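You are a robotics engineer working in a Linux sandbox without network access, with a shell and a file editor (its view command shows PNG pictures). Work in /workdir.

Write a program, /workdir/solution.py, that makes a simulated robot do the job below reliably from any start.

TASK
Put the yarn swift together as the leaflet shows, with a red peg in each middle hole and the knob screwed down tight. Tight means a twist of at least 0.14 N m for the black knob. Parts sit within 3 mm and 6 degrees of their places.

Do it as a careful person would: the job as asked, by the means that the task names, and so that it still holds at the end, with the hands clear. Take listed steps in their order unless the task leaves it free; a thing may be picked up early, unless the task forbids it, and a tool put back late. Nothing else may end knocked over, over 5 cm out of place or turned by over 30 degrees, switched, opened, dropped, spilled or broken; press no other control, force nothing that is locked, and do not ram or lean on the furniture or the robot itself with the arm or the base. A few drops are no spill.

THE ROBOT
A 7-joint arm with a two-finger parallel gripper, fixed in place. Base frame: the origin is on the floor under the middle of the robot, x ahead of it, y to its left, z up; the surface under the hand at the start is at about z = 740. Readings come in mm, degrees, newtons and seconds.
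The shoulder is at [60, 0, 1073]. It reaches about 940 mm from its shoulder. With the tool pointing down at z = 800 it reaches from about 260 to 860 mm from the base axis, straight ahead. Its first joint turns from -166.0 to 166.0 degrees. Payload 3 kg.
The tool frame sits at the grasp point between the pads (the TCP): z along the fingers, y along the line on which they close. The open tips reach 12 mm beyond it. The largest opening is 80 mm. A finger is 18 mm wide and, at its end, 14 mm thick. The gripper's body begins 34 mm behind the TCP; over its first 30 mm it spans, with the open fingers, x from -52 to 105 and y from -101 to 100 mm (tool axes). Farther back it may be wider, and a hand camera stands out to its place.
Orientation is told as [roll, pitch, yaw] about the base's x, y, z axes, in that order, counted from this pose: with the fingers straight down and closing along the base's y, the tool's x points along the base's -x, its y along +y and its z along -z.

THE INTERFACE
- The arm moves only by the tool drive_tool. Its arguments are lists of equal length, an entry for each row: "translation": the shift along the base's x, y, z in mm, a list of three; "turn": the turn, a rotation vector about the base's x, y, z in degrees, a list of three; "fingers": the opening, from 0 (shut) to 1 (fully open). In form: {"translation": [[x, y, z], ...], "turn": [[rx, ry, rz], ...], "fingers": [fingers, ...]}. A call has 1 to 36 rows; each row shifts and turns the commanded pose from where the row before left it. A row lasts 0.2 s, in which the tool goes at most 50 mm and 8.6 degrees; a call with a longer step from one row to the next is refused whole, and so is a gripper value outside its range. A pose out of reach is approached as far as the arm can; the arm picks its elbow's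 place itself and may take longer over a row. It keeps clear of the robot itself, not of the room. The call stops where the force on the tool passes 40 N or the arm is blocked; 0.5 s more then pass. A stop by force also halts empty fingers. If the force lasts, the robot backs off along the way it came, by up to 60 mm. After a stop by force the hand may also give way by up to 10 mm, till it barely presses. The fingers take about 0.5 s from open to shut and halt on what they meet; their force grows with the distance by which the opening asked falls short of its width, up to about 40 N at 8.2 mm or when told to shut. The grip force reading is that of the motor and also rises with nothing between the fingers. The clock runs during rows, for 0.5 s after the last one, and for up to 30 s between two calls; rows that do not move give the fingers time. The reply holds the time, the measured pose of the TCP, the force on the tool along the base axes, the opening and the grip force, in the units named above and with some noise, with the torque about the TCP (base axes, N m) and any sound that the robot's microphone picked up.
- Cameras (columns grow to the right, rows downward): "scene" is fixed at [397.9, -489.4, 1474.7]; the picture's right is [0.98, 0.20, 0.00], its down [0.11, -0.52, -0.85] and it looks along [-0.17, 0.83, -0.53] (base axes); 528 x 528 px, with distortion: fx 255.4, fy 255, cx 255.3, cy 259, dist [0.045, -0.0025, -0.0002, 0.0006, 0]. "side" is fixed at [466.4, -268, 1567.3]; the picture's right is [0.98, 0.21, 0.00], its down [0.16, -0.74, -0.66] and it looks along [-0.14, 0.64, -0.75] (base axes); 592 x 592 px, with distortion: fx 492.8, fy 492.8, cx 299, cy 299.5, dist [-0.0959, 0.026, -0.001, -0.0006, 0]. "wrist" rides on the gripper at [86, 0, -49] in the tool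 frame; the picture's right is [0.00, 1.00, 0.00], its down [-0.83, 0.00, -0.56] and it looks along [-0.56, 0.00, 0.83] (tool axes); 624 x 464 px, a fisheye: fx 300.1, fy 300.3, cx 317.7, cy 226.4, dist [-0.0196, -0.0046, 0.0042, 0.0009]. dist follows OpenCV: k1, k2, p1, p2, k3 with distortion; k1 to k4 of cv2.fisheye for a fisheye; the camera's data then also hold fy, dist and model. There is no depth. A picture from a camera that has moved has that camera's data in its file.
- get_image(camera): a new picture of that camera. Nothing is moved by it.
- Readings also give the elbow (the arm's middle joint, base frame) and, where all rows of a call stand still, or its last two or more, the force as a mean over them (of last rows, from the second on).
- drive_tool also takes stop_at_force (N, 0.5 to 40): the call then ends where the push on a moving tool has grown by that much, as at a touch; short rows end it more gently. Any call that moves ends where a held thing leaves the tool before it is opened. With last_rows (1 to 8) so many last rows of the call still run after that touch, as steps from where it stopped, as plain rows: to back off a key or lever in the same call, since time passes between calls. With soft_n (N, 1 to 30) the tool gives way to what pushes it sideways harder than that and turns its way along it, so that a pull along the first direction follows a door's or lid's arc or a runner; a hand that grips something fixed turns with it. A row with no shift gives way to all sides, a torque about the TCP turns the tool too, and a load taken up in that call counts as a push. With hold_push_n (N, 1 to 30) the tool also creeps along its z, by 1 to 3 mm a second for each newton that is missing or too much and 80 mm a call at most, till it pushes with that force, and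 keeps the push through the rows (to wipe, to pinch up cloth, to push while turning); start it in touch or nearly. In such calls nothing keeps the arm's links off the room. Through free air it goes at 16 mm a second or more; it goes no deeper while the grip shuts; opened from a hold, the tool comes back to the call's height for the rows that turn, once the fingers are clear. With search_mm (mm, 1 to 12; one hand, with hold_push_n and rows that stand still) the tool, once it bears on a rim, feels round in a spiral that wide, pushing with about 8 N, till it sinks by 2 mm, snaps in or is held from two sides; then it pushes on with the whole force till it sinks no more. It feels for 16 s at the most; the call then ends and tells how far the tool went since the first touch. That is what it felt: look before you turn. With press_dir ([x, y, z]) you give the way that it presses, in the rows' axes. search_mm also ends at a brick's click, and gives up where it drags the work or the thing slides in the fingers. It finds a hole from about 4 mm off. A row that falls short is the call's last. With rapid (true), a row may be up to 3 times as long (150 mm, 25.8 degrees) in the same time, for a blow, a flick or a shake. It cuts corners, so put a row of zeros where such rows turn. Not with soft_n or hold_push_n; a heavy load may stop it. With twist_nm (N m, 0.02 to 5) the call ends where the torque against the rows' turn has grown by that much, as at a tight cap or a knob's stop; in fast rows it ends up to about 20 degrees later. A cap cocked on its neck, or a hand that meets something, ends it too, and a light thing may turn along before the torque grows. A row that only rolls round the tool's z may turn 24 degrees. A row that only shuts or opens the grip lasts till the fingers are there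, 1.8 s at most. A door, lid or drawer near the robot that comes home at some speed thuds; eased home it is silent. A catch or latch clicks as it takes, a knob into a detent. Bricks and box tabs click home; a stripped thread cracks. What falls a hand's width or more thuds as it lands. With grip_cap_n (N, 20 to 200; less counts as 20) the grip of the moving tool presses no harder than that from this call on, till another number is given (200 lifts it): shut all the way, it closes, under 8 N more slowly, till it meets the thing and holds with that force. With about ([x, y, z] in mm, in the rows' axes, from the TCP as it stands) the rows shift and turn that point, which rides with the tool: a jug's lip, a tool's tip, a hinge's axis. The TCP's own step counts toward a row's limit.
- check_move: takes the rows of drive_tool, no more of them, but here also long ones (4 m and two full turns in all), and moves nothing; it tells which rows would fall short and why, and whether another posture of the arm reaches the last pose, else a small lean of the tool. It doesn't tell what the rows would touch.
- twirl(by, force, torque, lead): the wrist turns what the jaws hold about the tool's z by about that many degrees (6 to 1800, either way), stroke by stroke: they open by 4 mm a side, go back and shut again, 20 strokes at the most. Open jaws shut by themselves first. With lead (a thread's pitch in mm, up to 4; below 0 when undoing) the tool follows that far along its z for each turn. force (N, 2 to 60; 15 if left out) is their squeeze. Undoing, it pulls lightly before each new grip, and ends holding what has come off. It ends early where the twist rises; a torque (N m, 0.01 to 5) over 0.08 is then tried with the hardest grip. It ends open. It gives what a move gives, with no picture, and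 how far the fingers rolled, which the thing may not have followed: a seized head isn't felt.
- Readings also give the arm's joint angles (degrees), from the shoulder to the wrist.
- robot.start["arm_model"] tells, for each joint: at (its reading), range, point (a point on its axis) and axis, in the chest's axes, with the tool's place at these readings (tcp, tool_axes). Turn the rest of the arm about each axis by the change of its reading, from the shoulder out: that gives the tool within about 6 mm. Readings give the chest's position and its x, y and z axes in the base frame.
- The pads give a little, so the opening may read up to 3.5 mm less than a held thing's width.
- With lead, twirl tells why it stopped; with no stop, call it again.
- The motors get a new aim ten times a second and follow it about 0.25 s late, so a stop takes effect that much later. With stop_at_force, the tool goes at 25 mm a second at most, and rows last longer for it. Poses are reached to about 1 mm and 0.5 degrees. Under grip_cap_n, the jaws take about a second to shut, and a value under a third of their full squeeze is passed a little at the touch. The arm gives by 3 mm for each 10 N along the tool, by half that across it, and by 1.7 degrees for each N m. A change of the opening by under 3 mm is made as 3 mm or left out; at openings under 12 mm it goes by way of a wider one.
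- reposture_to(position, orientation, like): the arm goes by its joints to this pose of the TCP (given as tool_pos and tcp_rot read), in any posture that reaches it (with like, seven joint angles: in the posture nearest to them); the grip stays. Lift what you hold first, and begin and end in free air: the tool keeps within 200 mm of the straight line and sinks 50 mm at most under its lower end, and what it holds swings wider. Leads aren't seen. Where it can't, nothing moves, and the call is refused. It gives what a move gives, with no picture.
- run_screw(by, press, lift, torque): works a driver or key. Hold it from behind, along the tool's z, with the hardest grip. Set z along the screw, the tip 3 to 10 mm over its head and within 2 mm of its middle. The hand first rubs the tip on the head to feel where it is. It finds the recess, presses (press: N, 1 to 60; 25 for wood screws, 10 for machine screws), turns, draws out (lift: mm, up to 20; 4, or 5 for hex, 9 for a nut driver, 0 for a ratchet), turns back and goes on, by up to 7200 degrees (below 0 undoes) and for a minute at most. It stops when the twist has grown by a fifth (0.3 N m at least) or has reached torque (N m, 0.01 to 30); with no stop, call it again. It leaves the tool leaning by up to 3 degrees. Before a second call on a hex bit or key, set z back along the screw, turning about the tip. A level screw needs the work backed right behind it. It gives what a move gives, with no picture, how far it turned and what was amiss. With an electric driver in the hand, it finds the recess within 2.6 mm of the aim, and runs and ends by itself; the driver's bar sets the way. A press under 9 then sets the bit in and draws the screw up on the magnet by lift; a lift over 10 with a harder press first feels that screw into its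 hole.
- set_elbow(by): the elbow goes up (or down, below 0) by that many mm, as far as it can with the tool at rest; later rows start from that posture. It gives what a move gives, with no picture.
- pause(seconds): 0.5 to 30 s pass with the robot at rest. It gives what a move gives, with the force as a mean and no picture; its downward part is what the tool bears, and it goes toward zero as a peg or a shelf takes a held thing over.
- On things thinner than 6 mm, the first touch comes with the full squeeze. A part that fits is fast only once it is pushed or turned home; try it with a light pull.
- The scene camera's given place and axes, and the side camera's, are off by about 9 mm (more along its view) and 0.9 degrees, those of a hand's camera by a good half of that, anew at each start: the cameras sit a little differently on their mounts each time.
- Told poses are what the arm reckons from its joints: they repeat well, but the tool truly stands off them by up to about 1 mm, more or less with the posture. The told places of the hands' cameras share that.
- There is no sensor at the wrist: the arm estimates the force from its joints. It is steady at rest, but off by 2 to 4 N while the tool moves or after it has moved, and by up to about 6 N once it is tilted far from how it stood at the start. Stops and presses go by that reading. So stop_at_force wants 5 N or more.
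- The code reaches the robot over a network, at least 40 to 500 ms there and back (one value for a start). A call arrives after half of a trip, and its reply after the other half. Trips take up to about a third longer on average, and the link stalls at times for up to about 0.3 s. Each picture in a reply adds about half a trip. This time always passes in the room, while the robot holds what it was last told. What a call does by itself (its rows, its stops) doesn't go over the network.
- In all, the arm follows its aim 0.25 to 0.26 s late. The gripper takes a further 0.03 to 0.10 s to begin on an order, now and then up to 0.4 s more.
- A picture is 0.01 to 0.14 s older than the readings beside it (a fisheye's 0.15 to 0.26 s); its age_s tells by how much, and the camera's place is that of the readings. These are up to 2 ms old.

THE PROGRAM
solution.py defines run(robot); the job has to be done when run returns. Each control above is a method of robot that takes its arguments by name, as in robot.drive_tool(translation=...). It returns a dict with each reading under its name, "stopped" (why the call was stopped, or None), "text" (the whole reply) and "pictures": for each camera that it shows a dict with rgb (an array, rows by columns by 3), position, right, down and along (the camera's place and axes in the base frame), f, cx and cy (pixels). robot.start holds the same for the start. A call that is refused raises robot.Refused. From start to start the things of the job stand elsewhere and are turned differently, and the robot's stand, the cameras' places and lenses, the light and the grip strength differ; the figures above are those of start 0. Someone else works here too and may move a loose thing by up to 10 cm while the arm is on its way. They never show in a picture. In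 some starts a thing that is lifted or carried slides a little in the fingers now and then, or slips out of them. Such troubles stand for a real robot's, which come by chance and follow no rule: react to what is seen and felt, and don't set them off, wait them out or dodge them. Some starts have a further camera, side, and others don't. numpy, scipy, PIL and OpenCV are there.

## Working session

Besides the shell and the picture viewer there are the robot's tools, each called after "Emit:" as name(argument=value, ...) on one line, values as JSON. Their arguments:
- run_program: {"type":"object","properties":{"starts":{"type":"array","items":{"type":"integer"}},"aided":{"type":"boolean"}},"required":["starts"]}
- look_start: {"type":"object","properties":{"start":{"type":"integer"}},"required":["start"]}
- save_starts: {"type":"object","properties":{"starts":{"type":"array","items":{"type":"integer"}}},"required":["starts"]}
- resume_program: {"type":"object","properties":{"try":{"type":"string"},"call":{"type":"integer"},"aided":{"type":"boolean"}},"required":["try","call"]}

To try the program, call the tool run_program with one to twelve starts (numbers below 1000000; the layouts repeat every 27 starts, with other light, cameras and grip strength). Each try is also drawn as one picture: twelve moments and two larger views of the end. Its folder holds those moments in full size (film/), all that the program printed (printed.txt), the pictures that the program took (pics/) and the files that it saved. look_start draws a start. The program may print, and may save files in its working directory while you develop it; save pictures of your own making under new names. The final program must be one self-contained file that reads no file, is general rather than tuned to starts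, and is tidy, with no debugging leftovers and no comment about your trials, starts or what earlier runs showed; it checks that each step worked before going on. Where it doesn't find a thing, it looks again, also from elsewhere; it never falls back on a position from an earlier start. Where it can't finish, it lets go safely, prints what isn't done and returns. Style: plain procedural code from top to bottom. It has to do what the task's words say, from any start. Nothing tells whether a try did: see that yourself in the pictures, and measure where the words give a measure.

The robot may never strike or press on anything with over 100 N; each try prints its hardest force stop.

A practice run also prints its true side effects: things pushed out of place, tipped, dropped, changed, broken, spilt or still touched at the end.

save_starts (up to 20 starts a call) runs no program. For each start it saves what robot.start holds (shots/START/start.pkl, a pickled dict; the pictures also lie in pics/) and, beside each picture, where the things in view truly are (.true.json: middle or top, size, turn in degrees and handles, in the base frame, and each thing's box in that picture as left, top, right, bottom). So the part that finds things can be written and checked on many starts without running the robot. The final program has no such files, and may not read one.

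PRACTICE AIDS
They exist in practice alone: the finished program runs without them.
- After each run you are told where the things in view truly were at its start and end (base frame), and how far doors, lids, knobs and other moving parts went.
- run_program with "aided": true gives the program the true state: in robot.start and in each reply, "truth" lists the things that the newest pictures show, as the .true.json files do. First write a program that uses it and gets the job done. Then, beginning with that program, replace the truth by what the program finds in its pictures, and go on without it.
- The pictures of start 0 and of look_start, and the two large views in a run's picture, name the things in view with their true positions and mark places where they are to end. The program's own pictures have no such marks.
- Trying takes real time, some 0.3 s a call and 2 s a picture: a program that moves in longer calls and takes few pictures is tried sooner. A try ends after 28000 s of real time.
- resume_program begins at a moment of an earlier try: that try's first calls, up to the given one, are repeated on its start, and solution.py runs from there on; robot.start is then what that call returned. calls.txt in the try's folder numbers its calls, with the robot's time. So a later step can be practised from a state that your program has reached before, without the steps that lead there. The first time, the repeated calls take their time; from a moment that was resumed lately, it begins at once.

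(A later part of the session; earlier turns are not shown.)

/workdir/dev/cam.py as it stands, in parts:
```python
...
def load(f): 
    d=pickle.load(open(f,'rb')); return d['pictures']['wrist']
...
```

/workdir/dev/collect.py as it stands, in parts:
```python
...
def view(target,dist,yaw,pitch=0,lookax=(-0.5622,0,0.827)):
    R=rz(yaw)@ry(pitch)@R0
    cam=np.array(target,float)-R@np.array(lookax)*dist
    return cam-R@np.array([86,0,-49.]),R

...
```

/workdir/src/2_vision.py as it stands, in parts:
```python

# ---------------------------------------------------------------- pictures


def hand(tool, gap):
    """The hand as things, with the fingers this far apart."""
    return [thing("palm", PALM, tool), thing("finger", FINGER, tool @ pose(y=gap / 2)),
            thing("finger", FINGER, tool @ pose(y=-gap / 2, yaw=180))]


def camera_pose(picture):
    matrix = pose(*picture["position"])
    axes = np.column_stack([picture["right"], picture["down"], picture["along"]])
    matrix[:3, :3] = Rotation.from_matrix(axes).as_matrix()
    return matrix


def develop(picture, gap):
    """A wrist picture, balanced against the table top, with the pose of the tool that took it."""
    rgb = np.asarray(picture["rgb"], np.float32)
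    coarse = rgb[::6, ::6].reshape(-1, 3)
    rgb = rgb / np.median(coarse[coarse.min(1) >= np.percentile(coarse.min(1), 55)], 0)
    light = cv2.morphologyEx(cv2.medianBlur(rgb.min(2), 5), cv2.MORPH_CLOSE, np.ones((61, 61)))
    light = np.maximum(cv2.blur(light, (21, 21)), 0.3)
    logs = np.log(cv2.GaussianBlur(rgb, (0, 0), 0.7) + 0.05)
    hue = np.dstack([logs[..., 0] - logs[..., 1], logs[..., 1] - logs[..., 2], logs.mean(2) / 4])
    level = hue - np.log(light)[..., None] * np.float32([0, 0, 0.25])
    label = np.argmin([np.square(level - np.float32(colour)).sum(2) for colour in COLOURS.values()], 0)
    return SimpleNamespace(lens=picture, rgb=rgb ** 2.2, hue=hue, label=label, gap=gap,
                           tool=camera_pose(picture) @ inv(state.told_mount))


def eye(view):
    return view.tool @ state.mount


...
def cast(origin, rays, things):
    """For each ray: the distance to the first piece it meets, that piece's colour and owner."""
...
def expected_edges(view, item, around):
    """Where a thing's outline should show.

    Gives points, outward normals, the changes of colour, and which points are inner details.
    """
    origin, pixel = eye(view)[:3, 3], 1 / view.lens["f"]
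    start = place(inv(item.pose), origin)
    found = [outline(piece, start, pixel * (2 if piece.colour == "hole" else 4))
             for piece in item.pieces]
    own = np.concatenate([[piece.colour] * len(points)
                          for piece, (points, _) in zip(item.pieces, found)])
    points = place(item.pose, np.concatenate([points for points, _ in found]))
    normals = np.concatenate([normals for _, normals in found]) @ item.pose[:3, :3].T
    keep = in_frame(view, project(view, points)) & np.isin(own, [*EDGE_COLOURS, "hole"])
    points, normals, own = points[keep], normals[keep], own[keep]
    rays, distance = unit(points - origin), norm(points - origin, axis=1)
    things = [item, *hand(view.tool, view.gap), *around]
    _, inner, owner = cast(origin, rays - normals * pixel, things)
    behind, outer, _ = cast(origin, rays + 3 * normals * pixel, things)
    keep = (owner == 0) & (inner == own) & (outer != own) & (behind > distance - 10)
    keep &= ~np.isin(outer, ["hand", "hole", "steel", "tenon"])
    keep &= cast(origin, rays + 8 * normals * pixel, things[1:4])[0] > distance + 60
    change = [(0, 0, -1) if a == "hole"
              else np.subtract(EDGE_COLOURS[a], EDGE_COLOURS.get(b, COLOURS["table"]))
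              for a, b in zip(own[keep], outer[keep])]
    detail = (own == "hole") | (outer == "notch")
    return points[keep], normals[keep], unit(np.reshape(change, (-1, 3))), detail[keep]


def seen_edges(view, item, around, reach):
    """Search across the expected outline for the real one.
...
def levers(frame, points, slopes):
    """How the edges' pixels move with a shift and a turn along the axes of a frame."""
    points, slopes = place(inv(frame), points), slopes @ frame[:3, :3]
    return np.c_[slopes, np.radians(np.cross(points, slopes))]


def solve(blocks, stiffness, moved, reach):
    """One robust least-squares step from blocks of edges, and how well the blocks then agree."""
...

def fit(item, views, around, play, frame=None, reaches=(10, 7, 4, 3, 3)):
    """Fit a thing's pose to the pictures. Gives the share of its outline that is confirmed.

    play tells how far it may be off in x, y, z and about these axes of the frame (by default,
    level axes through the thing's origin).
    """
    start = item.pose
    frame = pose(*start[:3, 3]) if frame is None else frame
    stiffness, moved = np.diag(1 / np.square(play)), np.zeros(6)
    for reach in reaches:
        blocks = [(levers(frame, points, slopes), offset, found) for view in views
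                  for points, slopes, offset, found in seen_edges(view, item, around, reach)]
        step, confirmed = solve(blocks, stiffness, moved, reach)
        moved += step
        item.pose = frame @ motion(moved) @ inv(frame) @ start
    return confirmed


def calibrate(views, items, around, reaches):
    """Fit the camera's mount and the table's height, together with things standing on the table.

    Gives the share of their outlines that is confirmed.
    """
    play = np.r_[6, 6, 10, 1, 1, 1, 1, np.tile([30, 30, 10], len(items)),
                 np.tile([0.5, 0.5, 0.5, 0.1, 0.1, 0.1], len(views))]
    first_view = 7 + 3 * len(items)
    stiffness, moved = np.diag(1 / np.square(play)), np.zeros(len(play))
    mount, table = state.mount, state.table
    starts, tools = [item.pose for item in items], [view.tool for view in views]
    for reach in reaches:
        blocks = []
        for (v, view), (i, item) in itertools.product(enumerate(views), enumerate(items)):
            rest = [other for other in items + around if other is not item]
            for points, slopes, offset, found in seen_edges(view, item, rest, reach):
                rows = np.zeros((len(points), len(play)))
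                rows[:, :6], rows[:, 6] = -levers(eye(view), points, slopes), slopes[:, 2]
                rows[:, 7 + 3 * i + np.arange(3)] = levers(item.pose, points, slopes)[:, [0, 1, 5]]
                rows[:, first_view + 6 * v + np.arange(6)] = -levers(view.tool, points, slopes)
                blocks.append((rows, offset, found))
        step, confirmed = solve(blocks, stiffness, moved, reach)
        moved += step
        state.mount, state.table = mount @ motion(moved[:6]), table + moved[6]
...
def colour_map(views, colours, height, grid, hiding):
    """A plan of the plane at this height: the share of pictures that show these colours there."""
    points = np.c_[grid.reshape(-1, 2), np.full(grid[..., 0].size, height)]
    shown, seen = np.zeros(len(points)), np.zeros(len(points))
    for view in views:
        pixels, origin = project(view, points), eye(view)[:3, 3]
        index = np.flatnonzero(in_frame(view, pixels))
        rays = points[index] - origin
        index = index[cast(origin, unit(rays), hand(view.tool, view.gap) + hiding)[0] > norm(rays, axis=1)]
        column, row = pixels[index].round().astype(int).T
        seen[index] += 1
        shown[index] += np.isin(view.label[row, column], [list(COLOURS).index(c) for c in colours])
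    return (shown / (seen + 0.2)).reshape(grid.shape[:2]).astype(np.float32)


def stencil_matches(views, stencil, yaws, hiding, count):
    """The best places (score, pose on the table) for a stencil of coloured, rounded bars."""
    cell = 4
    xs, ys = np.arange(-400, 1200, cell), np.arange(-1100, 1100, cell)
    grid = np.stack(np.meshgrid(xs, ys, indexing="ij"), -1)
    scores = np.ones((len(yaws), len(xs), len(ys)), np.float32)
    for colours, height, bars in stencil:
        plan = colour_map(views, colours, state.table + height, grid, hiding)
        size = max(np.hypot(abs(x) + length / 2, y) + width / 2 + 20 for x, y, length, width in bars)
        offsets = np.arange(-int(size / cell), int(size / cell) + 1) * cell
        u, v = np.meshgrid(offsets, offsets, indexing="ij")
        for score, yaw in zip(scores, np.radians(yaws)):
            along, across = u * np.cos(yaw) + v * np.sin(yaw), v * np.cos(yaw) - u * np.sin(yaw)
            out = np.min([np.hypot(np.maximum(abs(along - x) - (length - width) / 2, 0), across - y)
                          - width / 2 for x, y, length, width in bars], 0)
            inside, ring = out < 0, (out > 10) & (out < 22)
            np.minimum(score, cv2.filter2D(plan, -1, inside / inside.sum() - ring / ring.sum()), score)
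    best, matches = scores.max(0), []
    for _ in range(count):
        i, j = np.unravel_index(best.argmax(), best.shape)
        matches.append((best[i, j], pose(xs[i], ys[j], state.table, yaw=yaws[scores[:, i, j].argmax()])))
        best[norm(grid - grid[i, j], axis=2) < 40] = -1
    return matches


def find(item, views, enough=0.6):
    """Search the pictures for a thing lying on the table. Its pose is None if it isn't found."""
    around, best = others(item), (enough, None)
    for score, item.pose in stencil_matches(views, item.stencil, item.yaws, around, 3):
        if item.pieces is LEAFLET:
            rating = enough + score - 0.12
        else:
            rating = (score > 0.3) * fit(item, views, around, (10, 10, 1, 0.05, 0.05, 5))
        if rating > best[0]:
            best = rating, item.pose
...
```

View /workdir/view/o.png

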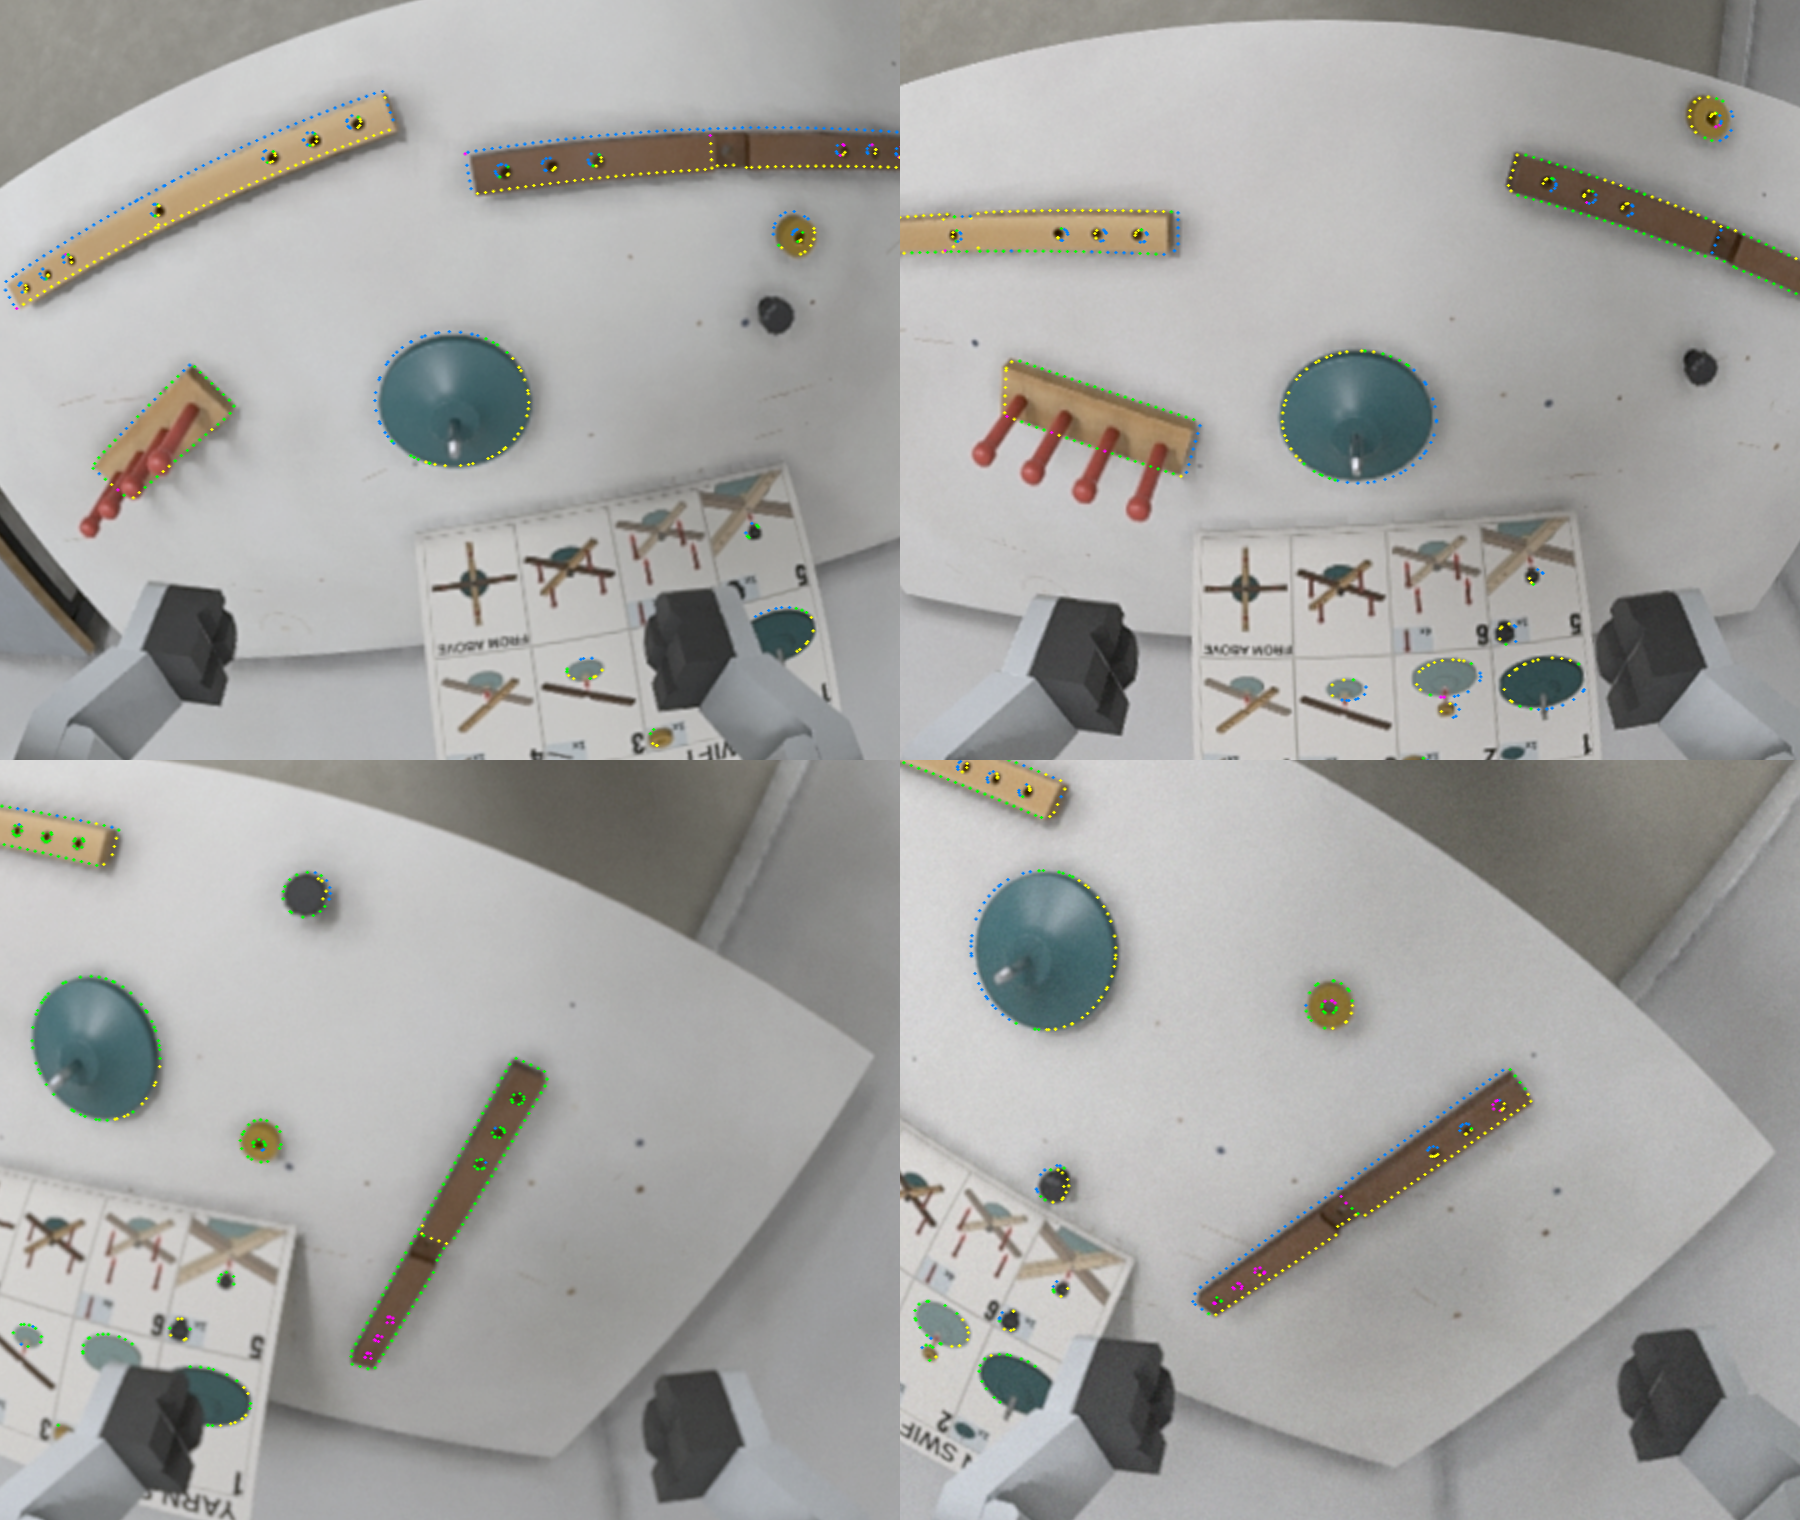

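```bash
cd /workdir && python3 - <<'EOF'
import pickle,glob,numpy as np
for f in sorted(glob.glob('shots/*/start.pkl'))[:40:4]:
    d=pickle.load(open(f,'rb')); print(f,d['tool_pos'],d['tcp_rot'],d['chest position'],list(d['pictures']))
print(d['pictures']['wrist'].keys(), d['pictures']['wrist']['right'], d['pictures']['wrist']['position'])
EOF
cat runs/012_start0/printed.txt | head -20; ls runs/012_start0; head -5 runs/012_start0/calls.txt
```

```text
shots/0/start.pkl [348.9, 367.0, 1082.2] [0.0, -0.1, -0.1] [-0.1, 0.1, 1072.9] ['scene', 'wrist', 'side']
shots/12/start.pkl [453.4, 326.1, 1077.9] [0.0, 0.0, 0.0] [-0.0, -0.2, 1073.0] ['scene', 'wrist', 'side']
shots/16/start.pkl [492.6, -102.1, 1078.1] [0.0, 0.0, 0.0] [-0.0, -0.1, 1073.1] ['scene', 'wrist', 'side']
shots/2/start.pkl [1.7, 539.7, 998.9] [-0.1, 0.1, -0.1] [-0.0, -0.0, 1072.9] ['scene', 'wrist', 'side']
shots/23/start.pkl [348.3, 437.3, 1079.4] [0.0, 0.1, -0.1] [-0.0, -0.1, 1073.2] ['scene', 'wrist', 'side']
shots/27/start.pkl [409.5, 381.4, 1018.5] [0.0, 0.0, 0.0] [0.0, 0.0, 1073.0] ['scene', 'wrist', 'side']
shots/30/start.pkl [89.6, 479.0, 1074.5] [0.0, 0.1, 0.0] [0.0, 0.2, 1073.1] ['scene', 'wrist', 'side']
shots/34/start.pkl [511.4, -8.1, 1037.2] [0.0, 0.0, 0.0] [-0.1, 0.1, 1073.0] ['scene', 'wrist', 'side']
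shots/38/start.pkl [209.2, 504.5, 1041.9] [0.0, 0.0, 0.0] [-0.1, -0.1, 1072.8] ['scene', 'wrist', 'side']
shots/6/start.pkl [127.7, 356.2, 1066.4] [-0.1, -0.1, 0.0] [-0.0, -0.2, 1072.9] ['scene', 'wrist', 'side']
dict_keys(['position', 'right', 'down', 'along', 'f', 'cx', 'cy', 'fy', 'dist', 'model', 'age_s', 'rgb']) [-0.001   1.     -0.0024] [  41.9  356.5 1115.2]
0.14 284.4 [425.7,526.2,843.3] [-0.8,1.2,-66.6] [-0.2,-0.4,0.1] [ the twist at the wrist rose to the torque asked for 82.0 3 []
   [('swift', 781.0, -67.0), ('pale ', 798.0, 90.0), ('black', 825.0, 153.0)]
0.2 305.8 [425.8,525.9,843.8] [0.9,-1.2,107.0] [-0.4,-0.3,0.1] [ the twist at the wrist rose to the torque asked for 1.0 2 []
   [('swift', 781.0, -67.0), ('pale ', 798.0, 90.0), ('black', 825.0, 146.0)]
0.25 318.9 [425.7,526.4,843.9] [0.8,-1.3,99.8] [-0.1,-0.8,-0.5] [ the twist at the wrist rose to the torque asked for 1.0 2 []
   [('swift', 781.0, -67.0), ('pale ', 798.0, 90.0), ('black', 825.0, 141.0)]
0.3 331.9 [425.6,527.1,843.9] [1.0,-1.4,91.9] [-0.8,0.1,0.0] [-0 the twist at the wrist rose to the torque asked for 2.0 2 []
   [('swift', 781.0, -67.0), ('pale ', 798.0, 90.0), ('black', 824.0, 139.0)]
0.4 345.2 [425.6,527.6,844.0] [1.2,-1.6,83.5] [0.1,1.1,-1.0] [-0 the twist at the wrist rose to the torque asked for 1.0 2 []
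   [('swift', 781.0, -67.0), ('pale ', 798.0, 90.0), ('black', 824.0, 139.0)]
0.6 383.5 [426.1,523.6,842.1] [1.2,-1.7,84.6] [0.4,-0.4,0.6] [0. the grip shut on nothing 163.0 3 []
   [('swift', 781.0, -72.0), ('pale ', 798.0, 87.0), ('black', 825.0, 137.0)]
calls.txt
film
film.png
pics
printed.txt
solution.py
x01_a.pkl
x02_a.pkl
x03_a.pkl
x04_a.pkl
x05_a.pkl
x06_a.pkl
1 2.1 s drive_tool
2 2.4 s get_image
3 3.6 s drive_tool
4 4.7 s drive_tool
5 5.7 s drive_tool
```

```bash
cd /workdir && cp -r src /tmp/src_v1 && cat > src/1_model.py <<'EOF'
"""Put the yarn swift together: collar, dark arm, pale arm and knob on the foot, then the pegs.

Every thing is modelled as a few convex pieces. The same pieces are fitted to the edges in the
wrist camera's pictures, tell what hides what, and keep the hand clear of obstacles.
Lengths are in mm, angles in degrees, and poses are 4 x 4 matrices.
"""
import itertools
from types import SimpleNamespace

import cv2
import numpy as np
from numpy.linalg import inv, norm
from scipy.spatial import ConvexHull, cKDTree
from scipy.spatial.transform import Rotation

# ---------------------------------------------------------------- geometry


def pose(x=0.0, y=0.0, z=0.0, roll=0.0, pitch=0.0, yaw=0.0):
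    matrix = np.eye(4)
    matrix[:3, :3] = Rotation.from_euler("xyz", [roll, pitch, yaw], degrees=True).as_matrix()
    matrix[:3, 3] = x, y, z
    return matrix


def angles(matrix):
    """Roll, pitch and yaw of a pose."""
    return np.degrees([np.arctan2(matrix[2, 1], matrix[2, 2]),
                       np.arctan2(-matrix[2, 0], np.hypot(matrix[0, 0], matrix[1, 0])),
                       np.arctan2(matrix[1, 0], matrix[0, 0])])


def place(matrix, points):
    return np.asarray(points, float) @ matrix[:3, :3].T + matrix[:3, 3]


def raised(matrix, height):
    return pose(z=height) @ matrix


def levelled(matrix, height=0.0):
    """The pose stood upright about the point at this height on its z axis."""
    return pose(*place(matrix, (0, 0, height)), yaw=angles(matrix)[2]) @ pose(z=-height)


def lean(matrix):
    return np.degrees(np.arccos(np.clip(matrix[2, 2], -1, 1)))


def motion(six):
    """The pose for a shift (first three values) and a rotation vector (last three)."""
    matrix = pose(*six[:3])
    matrix[:3, :3] = Rotation.from_rotvec(six[3:], degrees=True).as_matrix()
    return matrix


def difference(start, end):
    """The shift and the rotation vector, along the base's axes, from one pose to another."""
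    turn = Rotation.from_matrix(end[:3, :3] @ start[:3, :3].T)
    return end[:3, 3] - start[:3, 3], turn.as_rotvec(degrees=True)


def unit(vectors):
    return vectors / np.maximum(norm(vectors, axis=-1, keepdims=True), 1e-9)


def convex(colour, corners, spacing=8):
    """A convex piece: its mesh, its bounding planes and points spread over its skin."""
    hull = ConvexHull(np.array(corners, float))
    walls, low, high = np.unique(hull.equations.round(6), axis=0), hull.min_bound, hull.max_bound
    grid = np.stack(np.meshgrid(*[np.linspace(a, b, int((b - a) / spacing) + 2)
                                  for a, b in zip(low, high)]), -1).reshape(-1, 3)
    depths = grid @ walls[:, :3].T + walls[:, 3]
    depth, normal = depths.max(1), walls[depths.argmax(1), :3]
    points = (grid - depth[:, None] * normal)[abs(depth) < spacing / 2]
    return SimpleNamespace(colour=colour, hull=hull, walls=walls, skin=points,
                           middle=(low + high) / 2, half=(high - low) / 2)


def box(colour, xs, ys, zs, bevel=0.0, spacing=8):
    corners = np.array(list(itertools.product(xs, ys, zs)), float)
    inward = bevel * np.sign(corners.mean(0) - corners)
    return convex(colour, np.concatenate([corners + inward * (1 - axis) for axis in np.eye(3)]), spacing)


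def lathe(colour, profile, x=0.0):
    """A round piece from (radius, height) pairs."""
    sides = 72 if profile[0][0] > 60 else 32
    return convex(colour, [(x + r * np.cos(a), r * np.sin(a), z) for r, z in profile
                           for a in np.arange(sides) * 2 * np.pi / sides])


def hole(x, z, radius=5.15):
    return lathe("hole", [(radius, z), (radius, z + 0.05)], x)


def drawing(colour, x, y, width, height):
    """An oval printed on the leaflet's slanted face."""
    rim = [(x + width / 2 * np.cos(a), y + height / 2 * np.sin(a), z)
           for z in (0.2, 0.4) for a in np.arange(24) * np.pi / 12]
    return convex(colour, place(pose(y=-1.4, roll=60.5), rim), 30)


class Thing:
    """A rigid thing with its pose. It rides on its base, if it has one."""

    def __init__(self, name, pieces, at=np.eye(4), base=None, **traits):
        vars(self).update(traits, name=name, pieces=pieces, pose=at, base=base, known=False)


class Setback(Exception):
    """A try at a step has failed."""


def skin(item):
    return place(item.pose, np.concatenate([piece.skin for piece in item.pieces]))


# ---------------------------------------------------------------- the kit and the hand

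ARM_HOLES = (-180, -145, -110, 110, 145, 180)
MIDDLE_HOLES = (-145, 145)
BLOCK_HOLES = (-75, -25, 25, 75)
ACROSS = (-14.9, 14.9)

FOOT = [lathe("teal", [(69, 0), (70, 11), (69, 13.6), (30, 29)]),
        lathe("teal", [(29, 27), (22.4, 34)]),
        lathe("steel", [(5, 34), (5, 66), (4, 81)])]
COLLAR = [lathe("brass", [(17.9, 0), (18.2, 14)]), hole(0, 14, 5.8)]
DARK_ARM = [box("dark", (-205, -15.2), ACROSS, (0, 20), 0.7),
            box("dark", (15.2, 205), ACROSS, (0, 20), 0.7),
            box("notch", (-30, 30), (-14.8, 14.8), (0.1, 10), 0.7),
            *[hole(x, 20) for x in ARM_HOLES]]
PALE_ARM = [box("pale", (-205, -15.2), ACROSS, (0, 20), 0.7),
            box("pale", (15.2, 205), ACROSS, (0, 20), 0.7),
            box("pale", (-17, 17), ACROSS, (10, 20), 0.7),
            *[hole(x, 20) for x in (0, *ARM_HOLES)]]
KNOB = [lathe("black", [(10.1, 0), (11, 10)]),
        lathe("black", [(11, 9), (15.9, 13.3), (16.6, 26.5), (13.9, 30)])]
PEG = [lathe("tenon", [(4, 0), (4.7, 1.5), (4.7, 15)]),
       lathe("red", [(7.5, 14.5), (7.95, 90)]),
       lathe("red", [(8, 87.3), (10.8, 94.3), (10.85, 102.6), (9.8, 104.7), (5.2, 108)])]
BLOCK = [box("pale", (-100, 100), (-30, 30), (0, 18), 0.9)]
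LEAFLET = [convex("paper", [(x, y, z) for x in (-210, 210)
                            for y, z in ((-1, 0), (149, 265), (195, 0))], 12),
           drawing("teal", -151, 187, 90, 54), drawing("faded", -50, 170, 66, 39),
           drawing("faded", 51, 176, 37, 22), drawing("brass", -50, 204, 18, 15),
           drawing("brass", -15, 261, 25, 21), drawing("black", -115, 130, 21, 22),
           drawing("black", -151, 73, 16, 17)]

PALM = [box("hand", (-52, 33), (-102, 102), (-100, -33)),
        box("hand", (33, 105), (-24, 24), (-90, -34)),
        box("hand", (-52, 52), (-52, 52), (-200, -100))]
FINGER = [box("hand", (-10, 10), (0, 14.5), (-7, 12)),
          convex("hand", [(x, y, z) for x in (-11, 11)
                          for y, z in ((0, -7), (16, -7), (29, -24), (29, -34), (0, -34))])]
SHOULDER = np.array([60.0, 0.0, 1073.0])
TRUNK = Thing("robot", [box("robot", (-130, 130), (-130, 130), (-350, 150), spacing=25)], pose(*SHOULDER))
DOWN = pose(pitch=180)

# Colours as log(red / green), log(green / blue) and a quarter of the log brightness,
# all taken against the table top.
COLOURS = {"table": (0, 0, -0.05), "teal": (-0.36, -0.05, -0.15), "faded": (-0.14, -0.01, -0.07),
           "brass": (0.21, 0.72, -0.14), "dark": (0.28, 0.25, -0.19), "pale": (0.2, 0.34, -0.05),
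           "red": (0.68, 0.13, -0.16), "black": (0, -0.02, -0.29)}
EDGE_COLOURS = {**COLOURS, "notch": (0.28, 0.25, -0.27)}

state = SimpleNamespace()


def lay_out_kit():
    """Enter the things of the job in the state, all still to be found.

    A stencil is a plan of rounded bars (x, y, length, width) of some colours at a height. Turns
    are the yaws that leave a thing as it is. A grip is the TCP's place (x, z) in its frame.
    """
    round_one = dict(yaws=[0], turns=range(0, 360, 15))
    long_one = dict(yaws=range(0, 180, 3), turns=(0, 180))
    arm = dict(long_one, width=30, grips=[(35, 17), (70, 17), (-35, 17), (100, 17)])
    state.foot = Thing("foot", FOOT, **round_one, width=10, grips=[(0, 64)],
                       stencil=(["teal"], 12, [(0, 0, 136, 136)]))
    state.collar = Thing("collar", COLLAR, **round_one, width=36, grips=[(0, 17)],
                         stencil=(["brass"], 10, [(0, 0, 34, 34)]))
    state.dark = Thing("dark arm", DARK_ARM, **arm, stencil=(["dark"], 14, [(0, 0, 410, 28)]))
    state.pale = Thing("pale arm", PALE_ARM, **arm, stencil=(["pale"], 18, [(0, 0, 410, 28)]))
    state.knob = Thing("knob", KNOB, **round_one, width=32, grips=[(0, 23)],
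                       stencil=(["black"], 22, [(0, 0, 30, 30)]))
    state.block = Thing("peg block", BLOCK, **long_one, stencil=(["pale", "red"], 14, [(0, 0, 200, 56)]))
    state.leaflet = Thing("leaflet", LEAFLET, yaws=range(0, 360, 4), stencil=(
        ["teal", "faded"], 155, [(-153, 100, 90, 70), (-50, 74, 64, 54), (51, 83, 36, 30), (151, 80, 32, 28)]))
    state.pegs = [Thing(f"peg {n}", PEG, pose(x, 0, 5), state.block, **round_one, width=16, grips=[(0, 79)],
                        stencil=(["red"], 10, [(0, 0, 94, 17)])) for n, x in enumerate(BLOCK_HOLES, 1)]
    state.things = [state.foot, state.dark, state.pale, state.leaflet, state.block, state.collar,
                    state.knob, *state.pegs]


def family(item):
    """A thing and all that rides on it."""
    return [item] + [member for rider in state.things if rider.base is item for member in family(rider)]


def put(item, at):
    """Give a thing a new pose. What rides on it goes along."""
    change = at @ inv(item.pose)
    for member in family(item):
        member.pose = change @ member.pose


def others(*items):
    """All things whose place is known, but for these, their riders and what the hand holds."""
    left_out = [member for item in (*items, state.held) if item for member in family(item)]
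    return [member for item in state.things if item.known and not item.base
            for member in family(item) if member not in left_out]


def hand(tool, gap):
    """The hand as things, with the fingers this far apart."""
    return [Thing("palm", PALM, tool), Thing("finger", FINGER, tool @ pose(y=gap / 2)),
            Thing("finger", FINGER, tool @ pose(y=-gap / 2, yaw=180))]


def load(tool):
    """What the hand holds, as it would be with the tool at this pose."""
    return [Thing(item.name, item.pieces, tool @ inv(state.tool) @ item.pose)
            for item in (family(state.held) if state.held else [])]
EOF
python3 - <<'EOF'
p='src/2_vision.py'; s=open(p).read()
a=s.index('def hand('); b=s.index('def camera_pose')
s=s[:a]+s[b:]
s=s.replace('''# ---------------------------------------------------------------- pictures

''','''# ---------------------------------------------------------------- pictures

# How far a pose may be off in x, y, z and about these axes.
SLIDING = (8, 8, 1, 0.05, 0.05, 5)
LEANING = (1, 1, 0.5, 6, 6, 0.01)
ROCKING = (0.3, 0.3, 0.5, 1.5, 1.5, 2)
GRIPPED = (4, 0.5, 3, 0.5, 5, 0.5)

''')
s=s.replace('''def develop(picture, gap):
    """A wrist picture, balanced against the table top, with the pose of the tool that took it."""''','''def develop(picture):
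    """A wrist picture, balanced against the table top, with the hand as it took it."""''')
s=s.replace('''    return SimpleNamespace(lens=picture, rgb=rgb ** 2.2, hue=hue, label=label, gap=gap,
                           tool=camera_pose(picture) @ inv(state.told_mount))''','''    return SimpleNamespace(lens=picture, rgb=rgb ** 2.2, hue=hue, label=label.astype(np.uint8),
                           tool=state.tool, gap=state.gap, load=load(state.tool))''')
s=s.replace('''    things = [item, *hand(view.tool, view.gap), *around]
''','''    fingers = hand(view.tool, view.gap)
    things = [item, *fingers, *[other for other in around + view.load if other.name != item.name]]
''')
s=s.replace('things[1:4])[0]','fingers)[0]')
a=s.index('def fit('); b=s.index('def calibrate')
s=s[:a]+'''def fit(item, views, play, frame=None, reaches=(12, 8, 5, 3, 3)):
    """Fit the pose of a thing, with its riders, to the pictures.

    play tells how far it may be off along and about the axes of the frame (by default, level axes
    through the thing's origin). Gives the share of its outline that is confirmed.
    """
    start, members = item.pose, family(item)
    frame = levelled(start) if frame is None else frame
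    around = others(item) + ([] if item is state.held else members)
    stiffness, moved = np.diag(1 / np.square(play)), np.zeros(6)
    for reach in reaches:
        blocks = [(levers(frame, points, slopes), offset, found) for view in views for member in members
                  for points, slopes, offset, found in seen_edges(view, member, around, reach)]
        step, confirmed = solve(blocks, stiffness, moved, reach)
        moved += step
        put(item, frame @ motion(moved) @ inv(frame) @ start)
    return confirmed


def fit_from(starts, item, views, play, frame=None):
    """Fit a thing from one starting pose after another, and keep the best fit."""
    best = (-1, None)
    for start in starts:
        put(item, start)
        confirmed = fit(item, views, play, frame)
        if confirmed > best[0] + 0.03:
            best = confirmed, item.pose
        if confirmed > 0.8:
            break
    put(item, best[1])
    return best[0]


'''+s[b:]
s=s.replace('def calibrate(views, items, around, reaches):','def calibrate(views, items, reaches):')
s=s.replace('''            rest = [other for other in items + around if other is not item]
            for points, slopes, offset, found in seen_edges(view, item, rest, reach):''','''            for points, slopes, offset, found in seen_edges(view, item, others(), reach):''')
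s=s.replace('''        index = index[cast(origin, unit(rays), hand(view.tool, view.gap) + hiding)[0] > norm(rays, axis=1)]
''','''        in_front = hand(view.tool, view.gap) + view.load + hiding
        index = index[cast(origin, unit(rays), in_front)[0] > norm(rays, axis=1)]
''')
a=s.index('def stencil_matches')
s=s[:a]+'''def stencil_matches(views, stencil, yaws, hiding, count):
    """The best places (score, pose on the table) for a stencil."""
    (colours, height, bars), cell = stencil, 4
    xs, ys = np.arange(-400, 1200, cell), np.arange(-1100, 1100, cell)
    grid = np.stack(np.meshgrid(xs, ys, indexing="ij"), -1)
    plan = colour_map(views, colours, state.table + height, grid, hiding)
    size = int(max(np.hypot(abs(x) + length / 2, y) + width / 2 + 20 for x, y, length, width in bars) / cell)
    u, v = np.mgrid[-size:size + 1, -size:size + 1] * cell
    scores = np.empty((len(yaws), *plan.shape), np.float32)
    for score, yaw in zip(scores, np.radians(yaws)):
        along, across = u * np.cos(yaw) + v * np.sin(yaw), v * np.cos(yaw) - u * np.sin(yaw)
        out = np.min([np.hypot(np.maximum(abs(along - x) - (length - width) / 2, 0), across - y) - width / 2
                      for x, y, length, width in bars], 0)
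        inside, ring = out < 0, (out > 10) & (out < 22)
        score[:] = cv2.filter2D(plan, -1, inside / inside.sum() - ring / ring.sum())
    best, matches = scores.max(0), []
    for _ in range(count):
        i, j = np.unravel_index(best.argmax(), best.shape)
        matches.append((best[i, j], pose(xs[i], ys[j], state.table, yaw=yaws[scores[:, i, j].argmax()])))
        best[norm(grid - grid[i, j], axis=2) < 40] = -1
    return matches


def find(item, views):
    """Search the pictures for a thing that stands on the table."""
    best = (0, item.pose)
    for score, at in stencil_matches(views, item.stencil, item.yaws, others(item), 3):
        put(item, at)
        confirmed = fit(item, views, SLIDING)
        if score > 0.3 and confirmed > 0.5 and score + confirmed > best[0]:
            best = score + confirmed, item.pose
    put(item, best[1])
    item.known = best[0] > 0
'''
open(p,'w').write(s)
EOF
cat > src/3_motion.py <<'EOF'


# ---------------------------------------------------------------- moving

FAR = 40.0
HOVER = 60


def polar(tool):
    """A tool pose as distance and bearing from the shoulder, height, roll, pitch and relative yaw."""
    x, y, _ = tool[:3, 3] - SHOULDER
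    bearing = np.degrees(np.arctan2(y, x))
    roll, pitch, yaw = angles(tool @ DOWN)
    return np.array([np.hypot(x, y), bearing, tool[2, 3], roll, pitch, (yaw - bearing + 135) % 360 - 135])


def from_polar(distance, bearing, z, roll=0.0, pitch=0.0, yaw=0.0):
    return pose(*SHOULDER[:2], yaw=bearing) @ pose(distance, 0, z, roll, pitch, yaw) @ DOWN


def spare_reach(tool):
    """How far the arm is from being stretched out, or 0 where its last joint would be at its end."""
    axis = tool[:3, 2]
    inward = SHOULDER - place(tool, (0, 0, -207))
    to_shoulder = inward - 88 * unit(inward - axis * (inward @ axis))
    return (719.4 - norm(to_shoulder)) * (-108 < polar(tool)[5] < 198)


def clearances(movers, things):
    """How near the movers come to each of the things."""
    skins = [skin(item) for item in things]
    points = np.concatenate(skins)
    gaps = np.full(len(points), FAR)
    for mover in movers:
        local = place(inv(mover.pose), points)
        for piece in mover.pieces:
            close = np.flatnonzero((abs(local - piece.middle) < piece.half + FAR).all(1))
            depth = (local[close] @ piece.walls[:, :3].T + piece.walls[:, 3]).max(1)
            gaps[close] = np.minimum(gaps[close], depth)
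    return np.minimum.reduceat(gaps, np.cumsum([0] + [len(points) for points in skins[:-1]]))


def height_over_table(things):
    return min(place(item.pose, piece.hull.points)[:, 2].min()
               for item in things for piece in item.pieces) - state.table


def way(start, end, step, turn=7.0):
    """Tool poses from one polar pose to another, in steps of no more than these."""
    change = end - start
    length = norm([change[0], np.radians(change[1]) * max(start[0], end[0]), change[2]])
    turning = norm([change[3], change[4], change[1] + change[5]])
    count = int(max(length / step, turning / turn)) + 1
    return [from_polar(*between) for between in np.linspace(start, end, count + 1)[1:]]


def set_tool(tool):
    if state.held:
        put(state.held, tool @ inv(state.tool) @ state.held.pose)
    state.tool = tool


def read(reply):
    """Take in the readings of a reply. Gives the reason why the call was stopped, if it was."""
    set_tool(pose(*reply["tool_pos"], *reply["tcp_rot"]) @ DOWN)
    state.gap = reply["finger_gap"]
    if state.held and state.gap < state.held.width / 2:
        lost, state.held = state.held, None
        lost.known = False
        raise Setback(f"the {lost.name} is not in the fingers")
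    return reply["stopped"]


def drive(poses, **options):
    """Take the tool through these poses, one in each row. Gives the reason for a stop, if any."""
    steps = [difference(a, b) for a, b in zip([state.tool, *poses], poses)]
    for first in range(0, len(steps), 36):
        rows = steps[first:first + 36]
        stopped = read(state.robot.drive_tool(
            translation=[shift.tolist() for shift, _ in rows], turn=[turn.tolist() for _, turn in rows],
            fingers=[state.opening / 80] * len(rows), **options))
        if stopped:
            return stopped
    return None


def open_to(opening):
    state.opening = opening
    drive([state.tool])


def move(goal, step=12):
    """Go straight to a pose nearby."""
    stopped = drive(way(polar(state.tool), polar(goal), step, 3))
    if stopped:
        raise Setback(f"a short move was stopped: {stopped}")


def feel(goal, force):
    """Go to a pose nearby, ever more slowly, and stop at a touch. Tells whether there was one."""
    start, end = polar(state.tool), polar(goal)
    near = end + (start - end) * min(1, 8 / (norm(difference(state.tool, goal)[0]) + 1e-6))
    return bool(drive(way(start, near, 5, 2) + way(near, end, 1.5, 1), stop_at_force=force))


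def route(goal):
    """Polar corners of a low and short way to a pose that stays in reach and clear of all things."""
    start, end, around = polar(state.tool), polar(goal), [TRUNK, *others()]
    best = (2, None)
    for lift, inward in sorted(itertools.product((0, 25, 50, 90, 140, 200, 280), (0, 100, 220)), key=sum):
        level = min(start[2], end[2]) + lift
        first, last = (np.r_[at[:2], max(at[2], level), at[3:]] for at in (start, end))
        inner = [np.r_[max(at[0] - inward, 400), at[1:]] for at in (first, last) if inward]
        corners = [first, *inner, last]
        least = FAR
        for tool in [from_polar(*first)] + [tool for a, b in zip(corners, corners[1:]) for tool in way(a, b, 25, 5)]:
            movers = hand(tool, max(state.gap, state.opening)) + load(tool)
            least = min(least, 5 * spare_reach(tool), 3 * height_over_table(movers), *clearances(movers, around))
            if least <= best[0]:
                break
        else:
            best = least, [start, *corners, end]
        if best[0] >= 20:
            break
    if not best[1]:
        raise Setback("there is no free way")
    return best[1]


def travel(goal):
    """Go to a pose, over or around whatever is in the way."""
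    corners, poses = route(goal), []
    for a, b in zip(corners, corners[1:]):
        if norm(b - a) > 0.01:
            leg = way(a, b, *((25, 5) if state.held else (40, 7)))
            poses += leg + leg[-1:]
    stopped = drive(poses)
    if stopped:
        raise Setback(f"the arm was stopped on its way: {stopped}")


def look():
    """Let the arm settle and take a picture."""
    read(state.robot.pause(seconds=0.5))
    picture = state.robot.get_image(camera="wrist")["pictures"]["wrist"]
    if state.mount is None:
        state.mount = state.told_mount = inv(state.tool) @ camera_pose(picture)
    set_tool(camera_pose(picture) @ inv(state.told_mount))
    return develop(picture)


def look_from(tool):
    travel(tool)
    return look()
EOF
```

```text
(no output)
```

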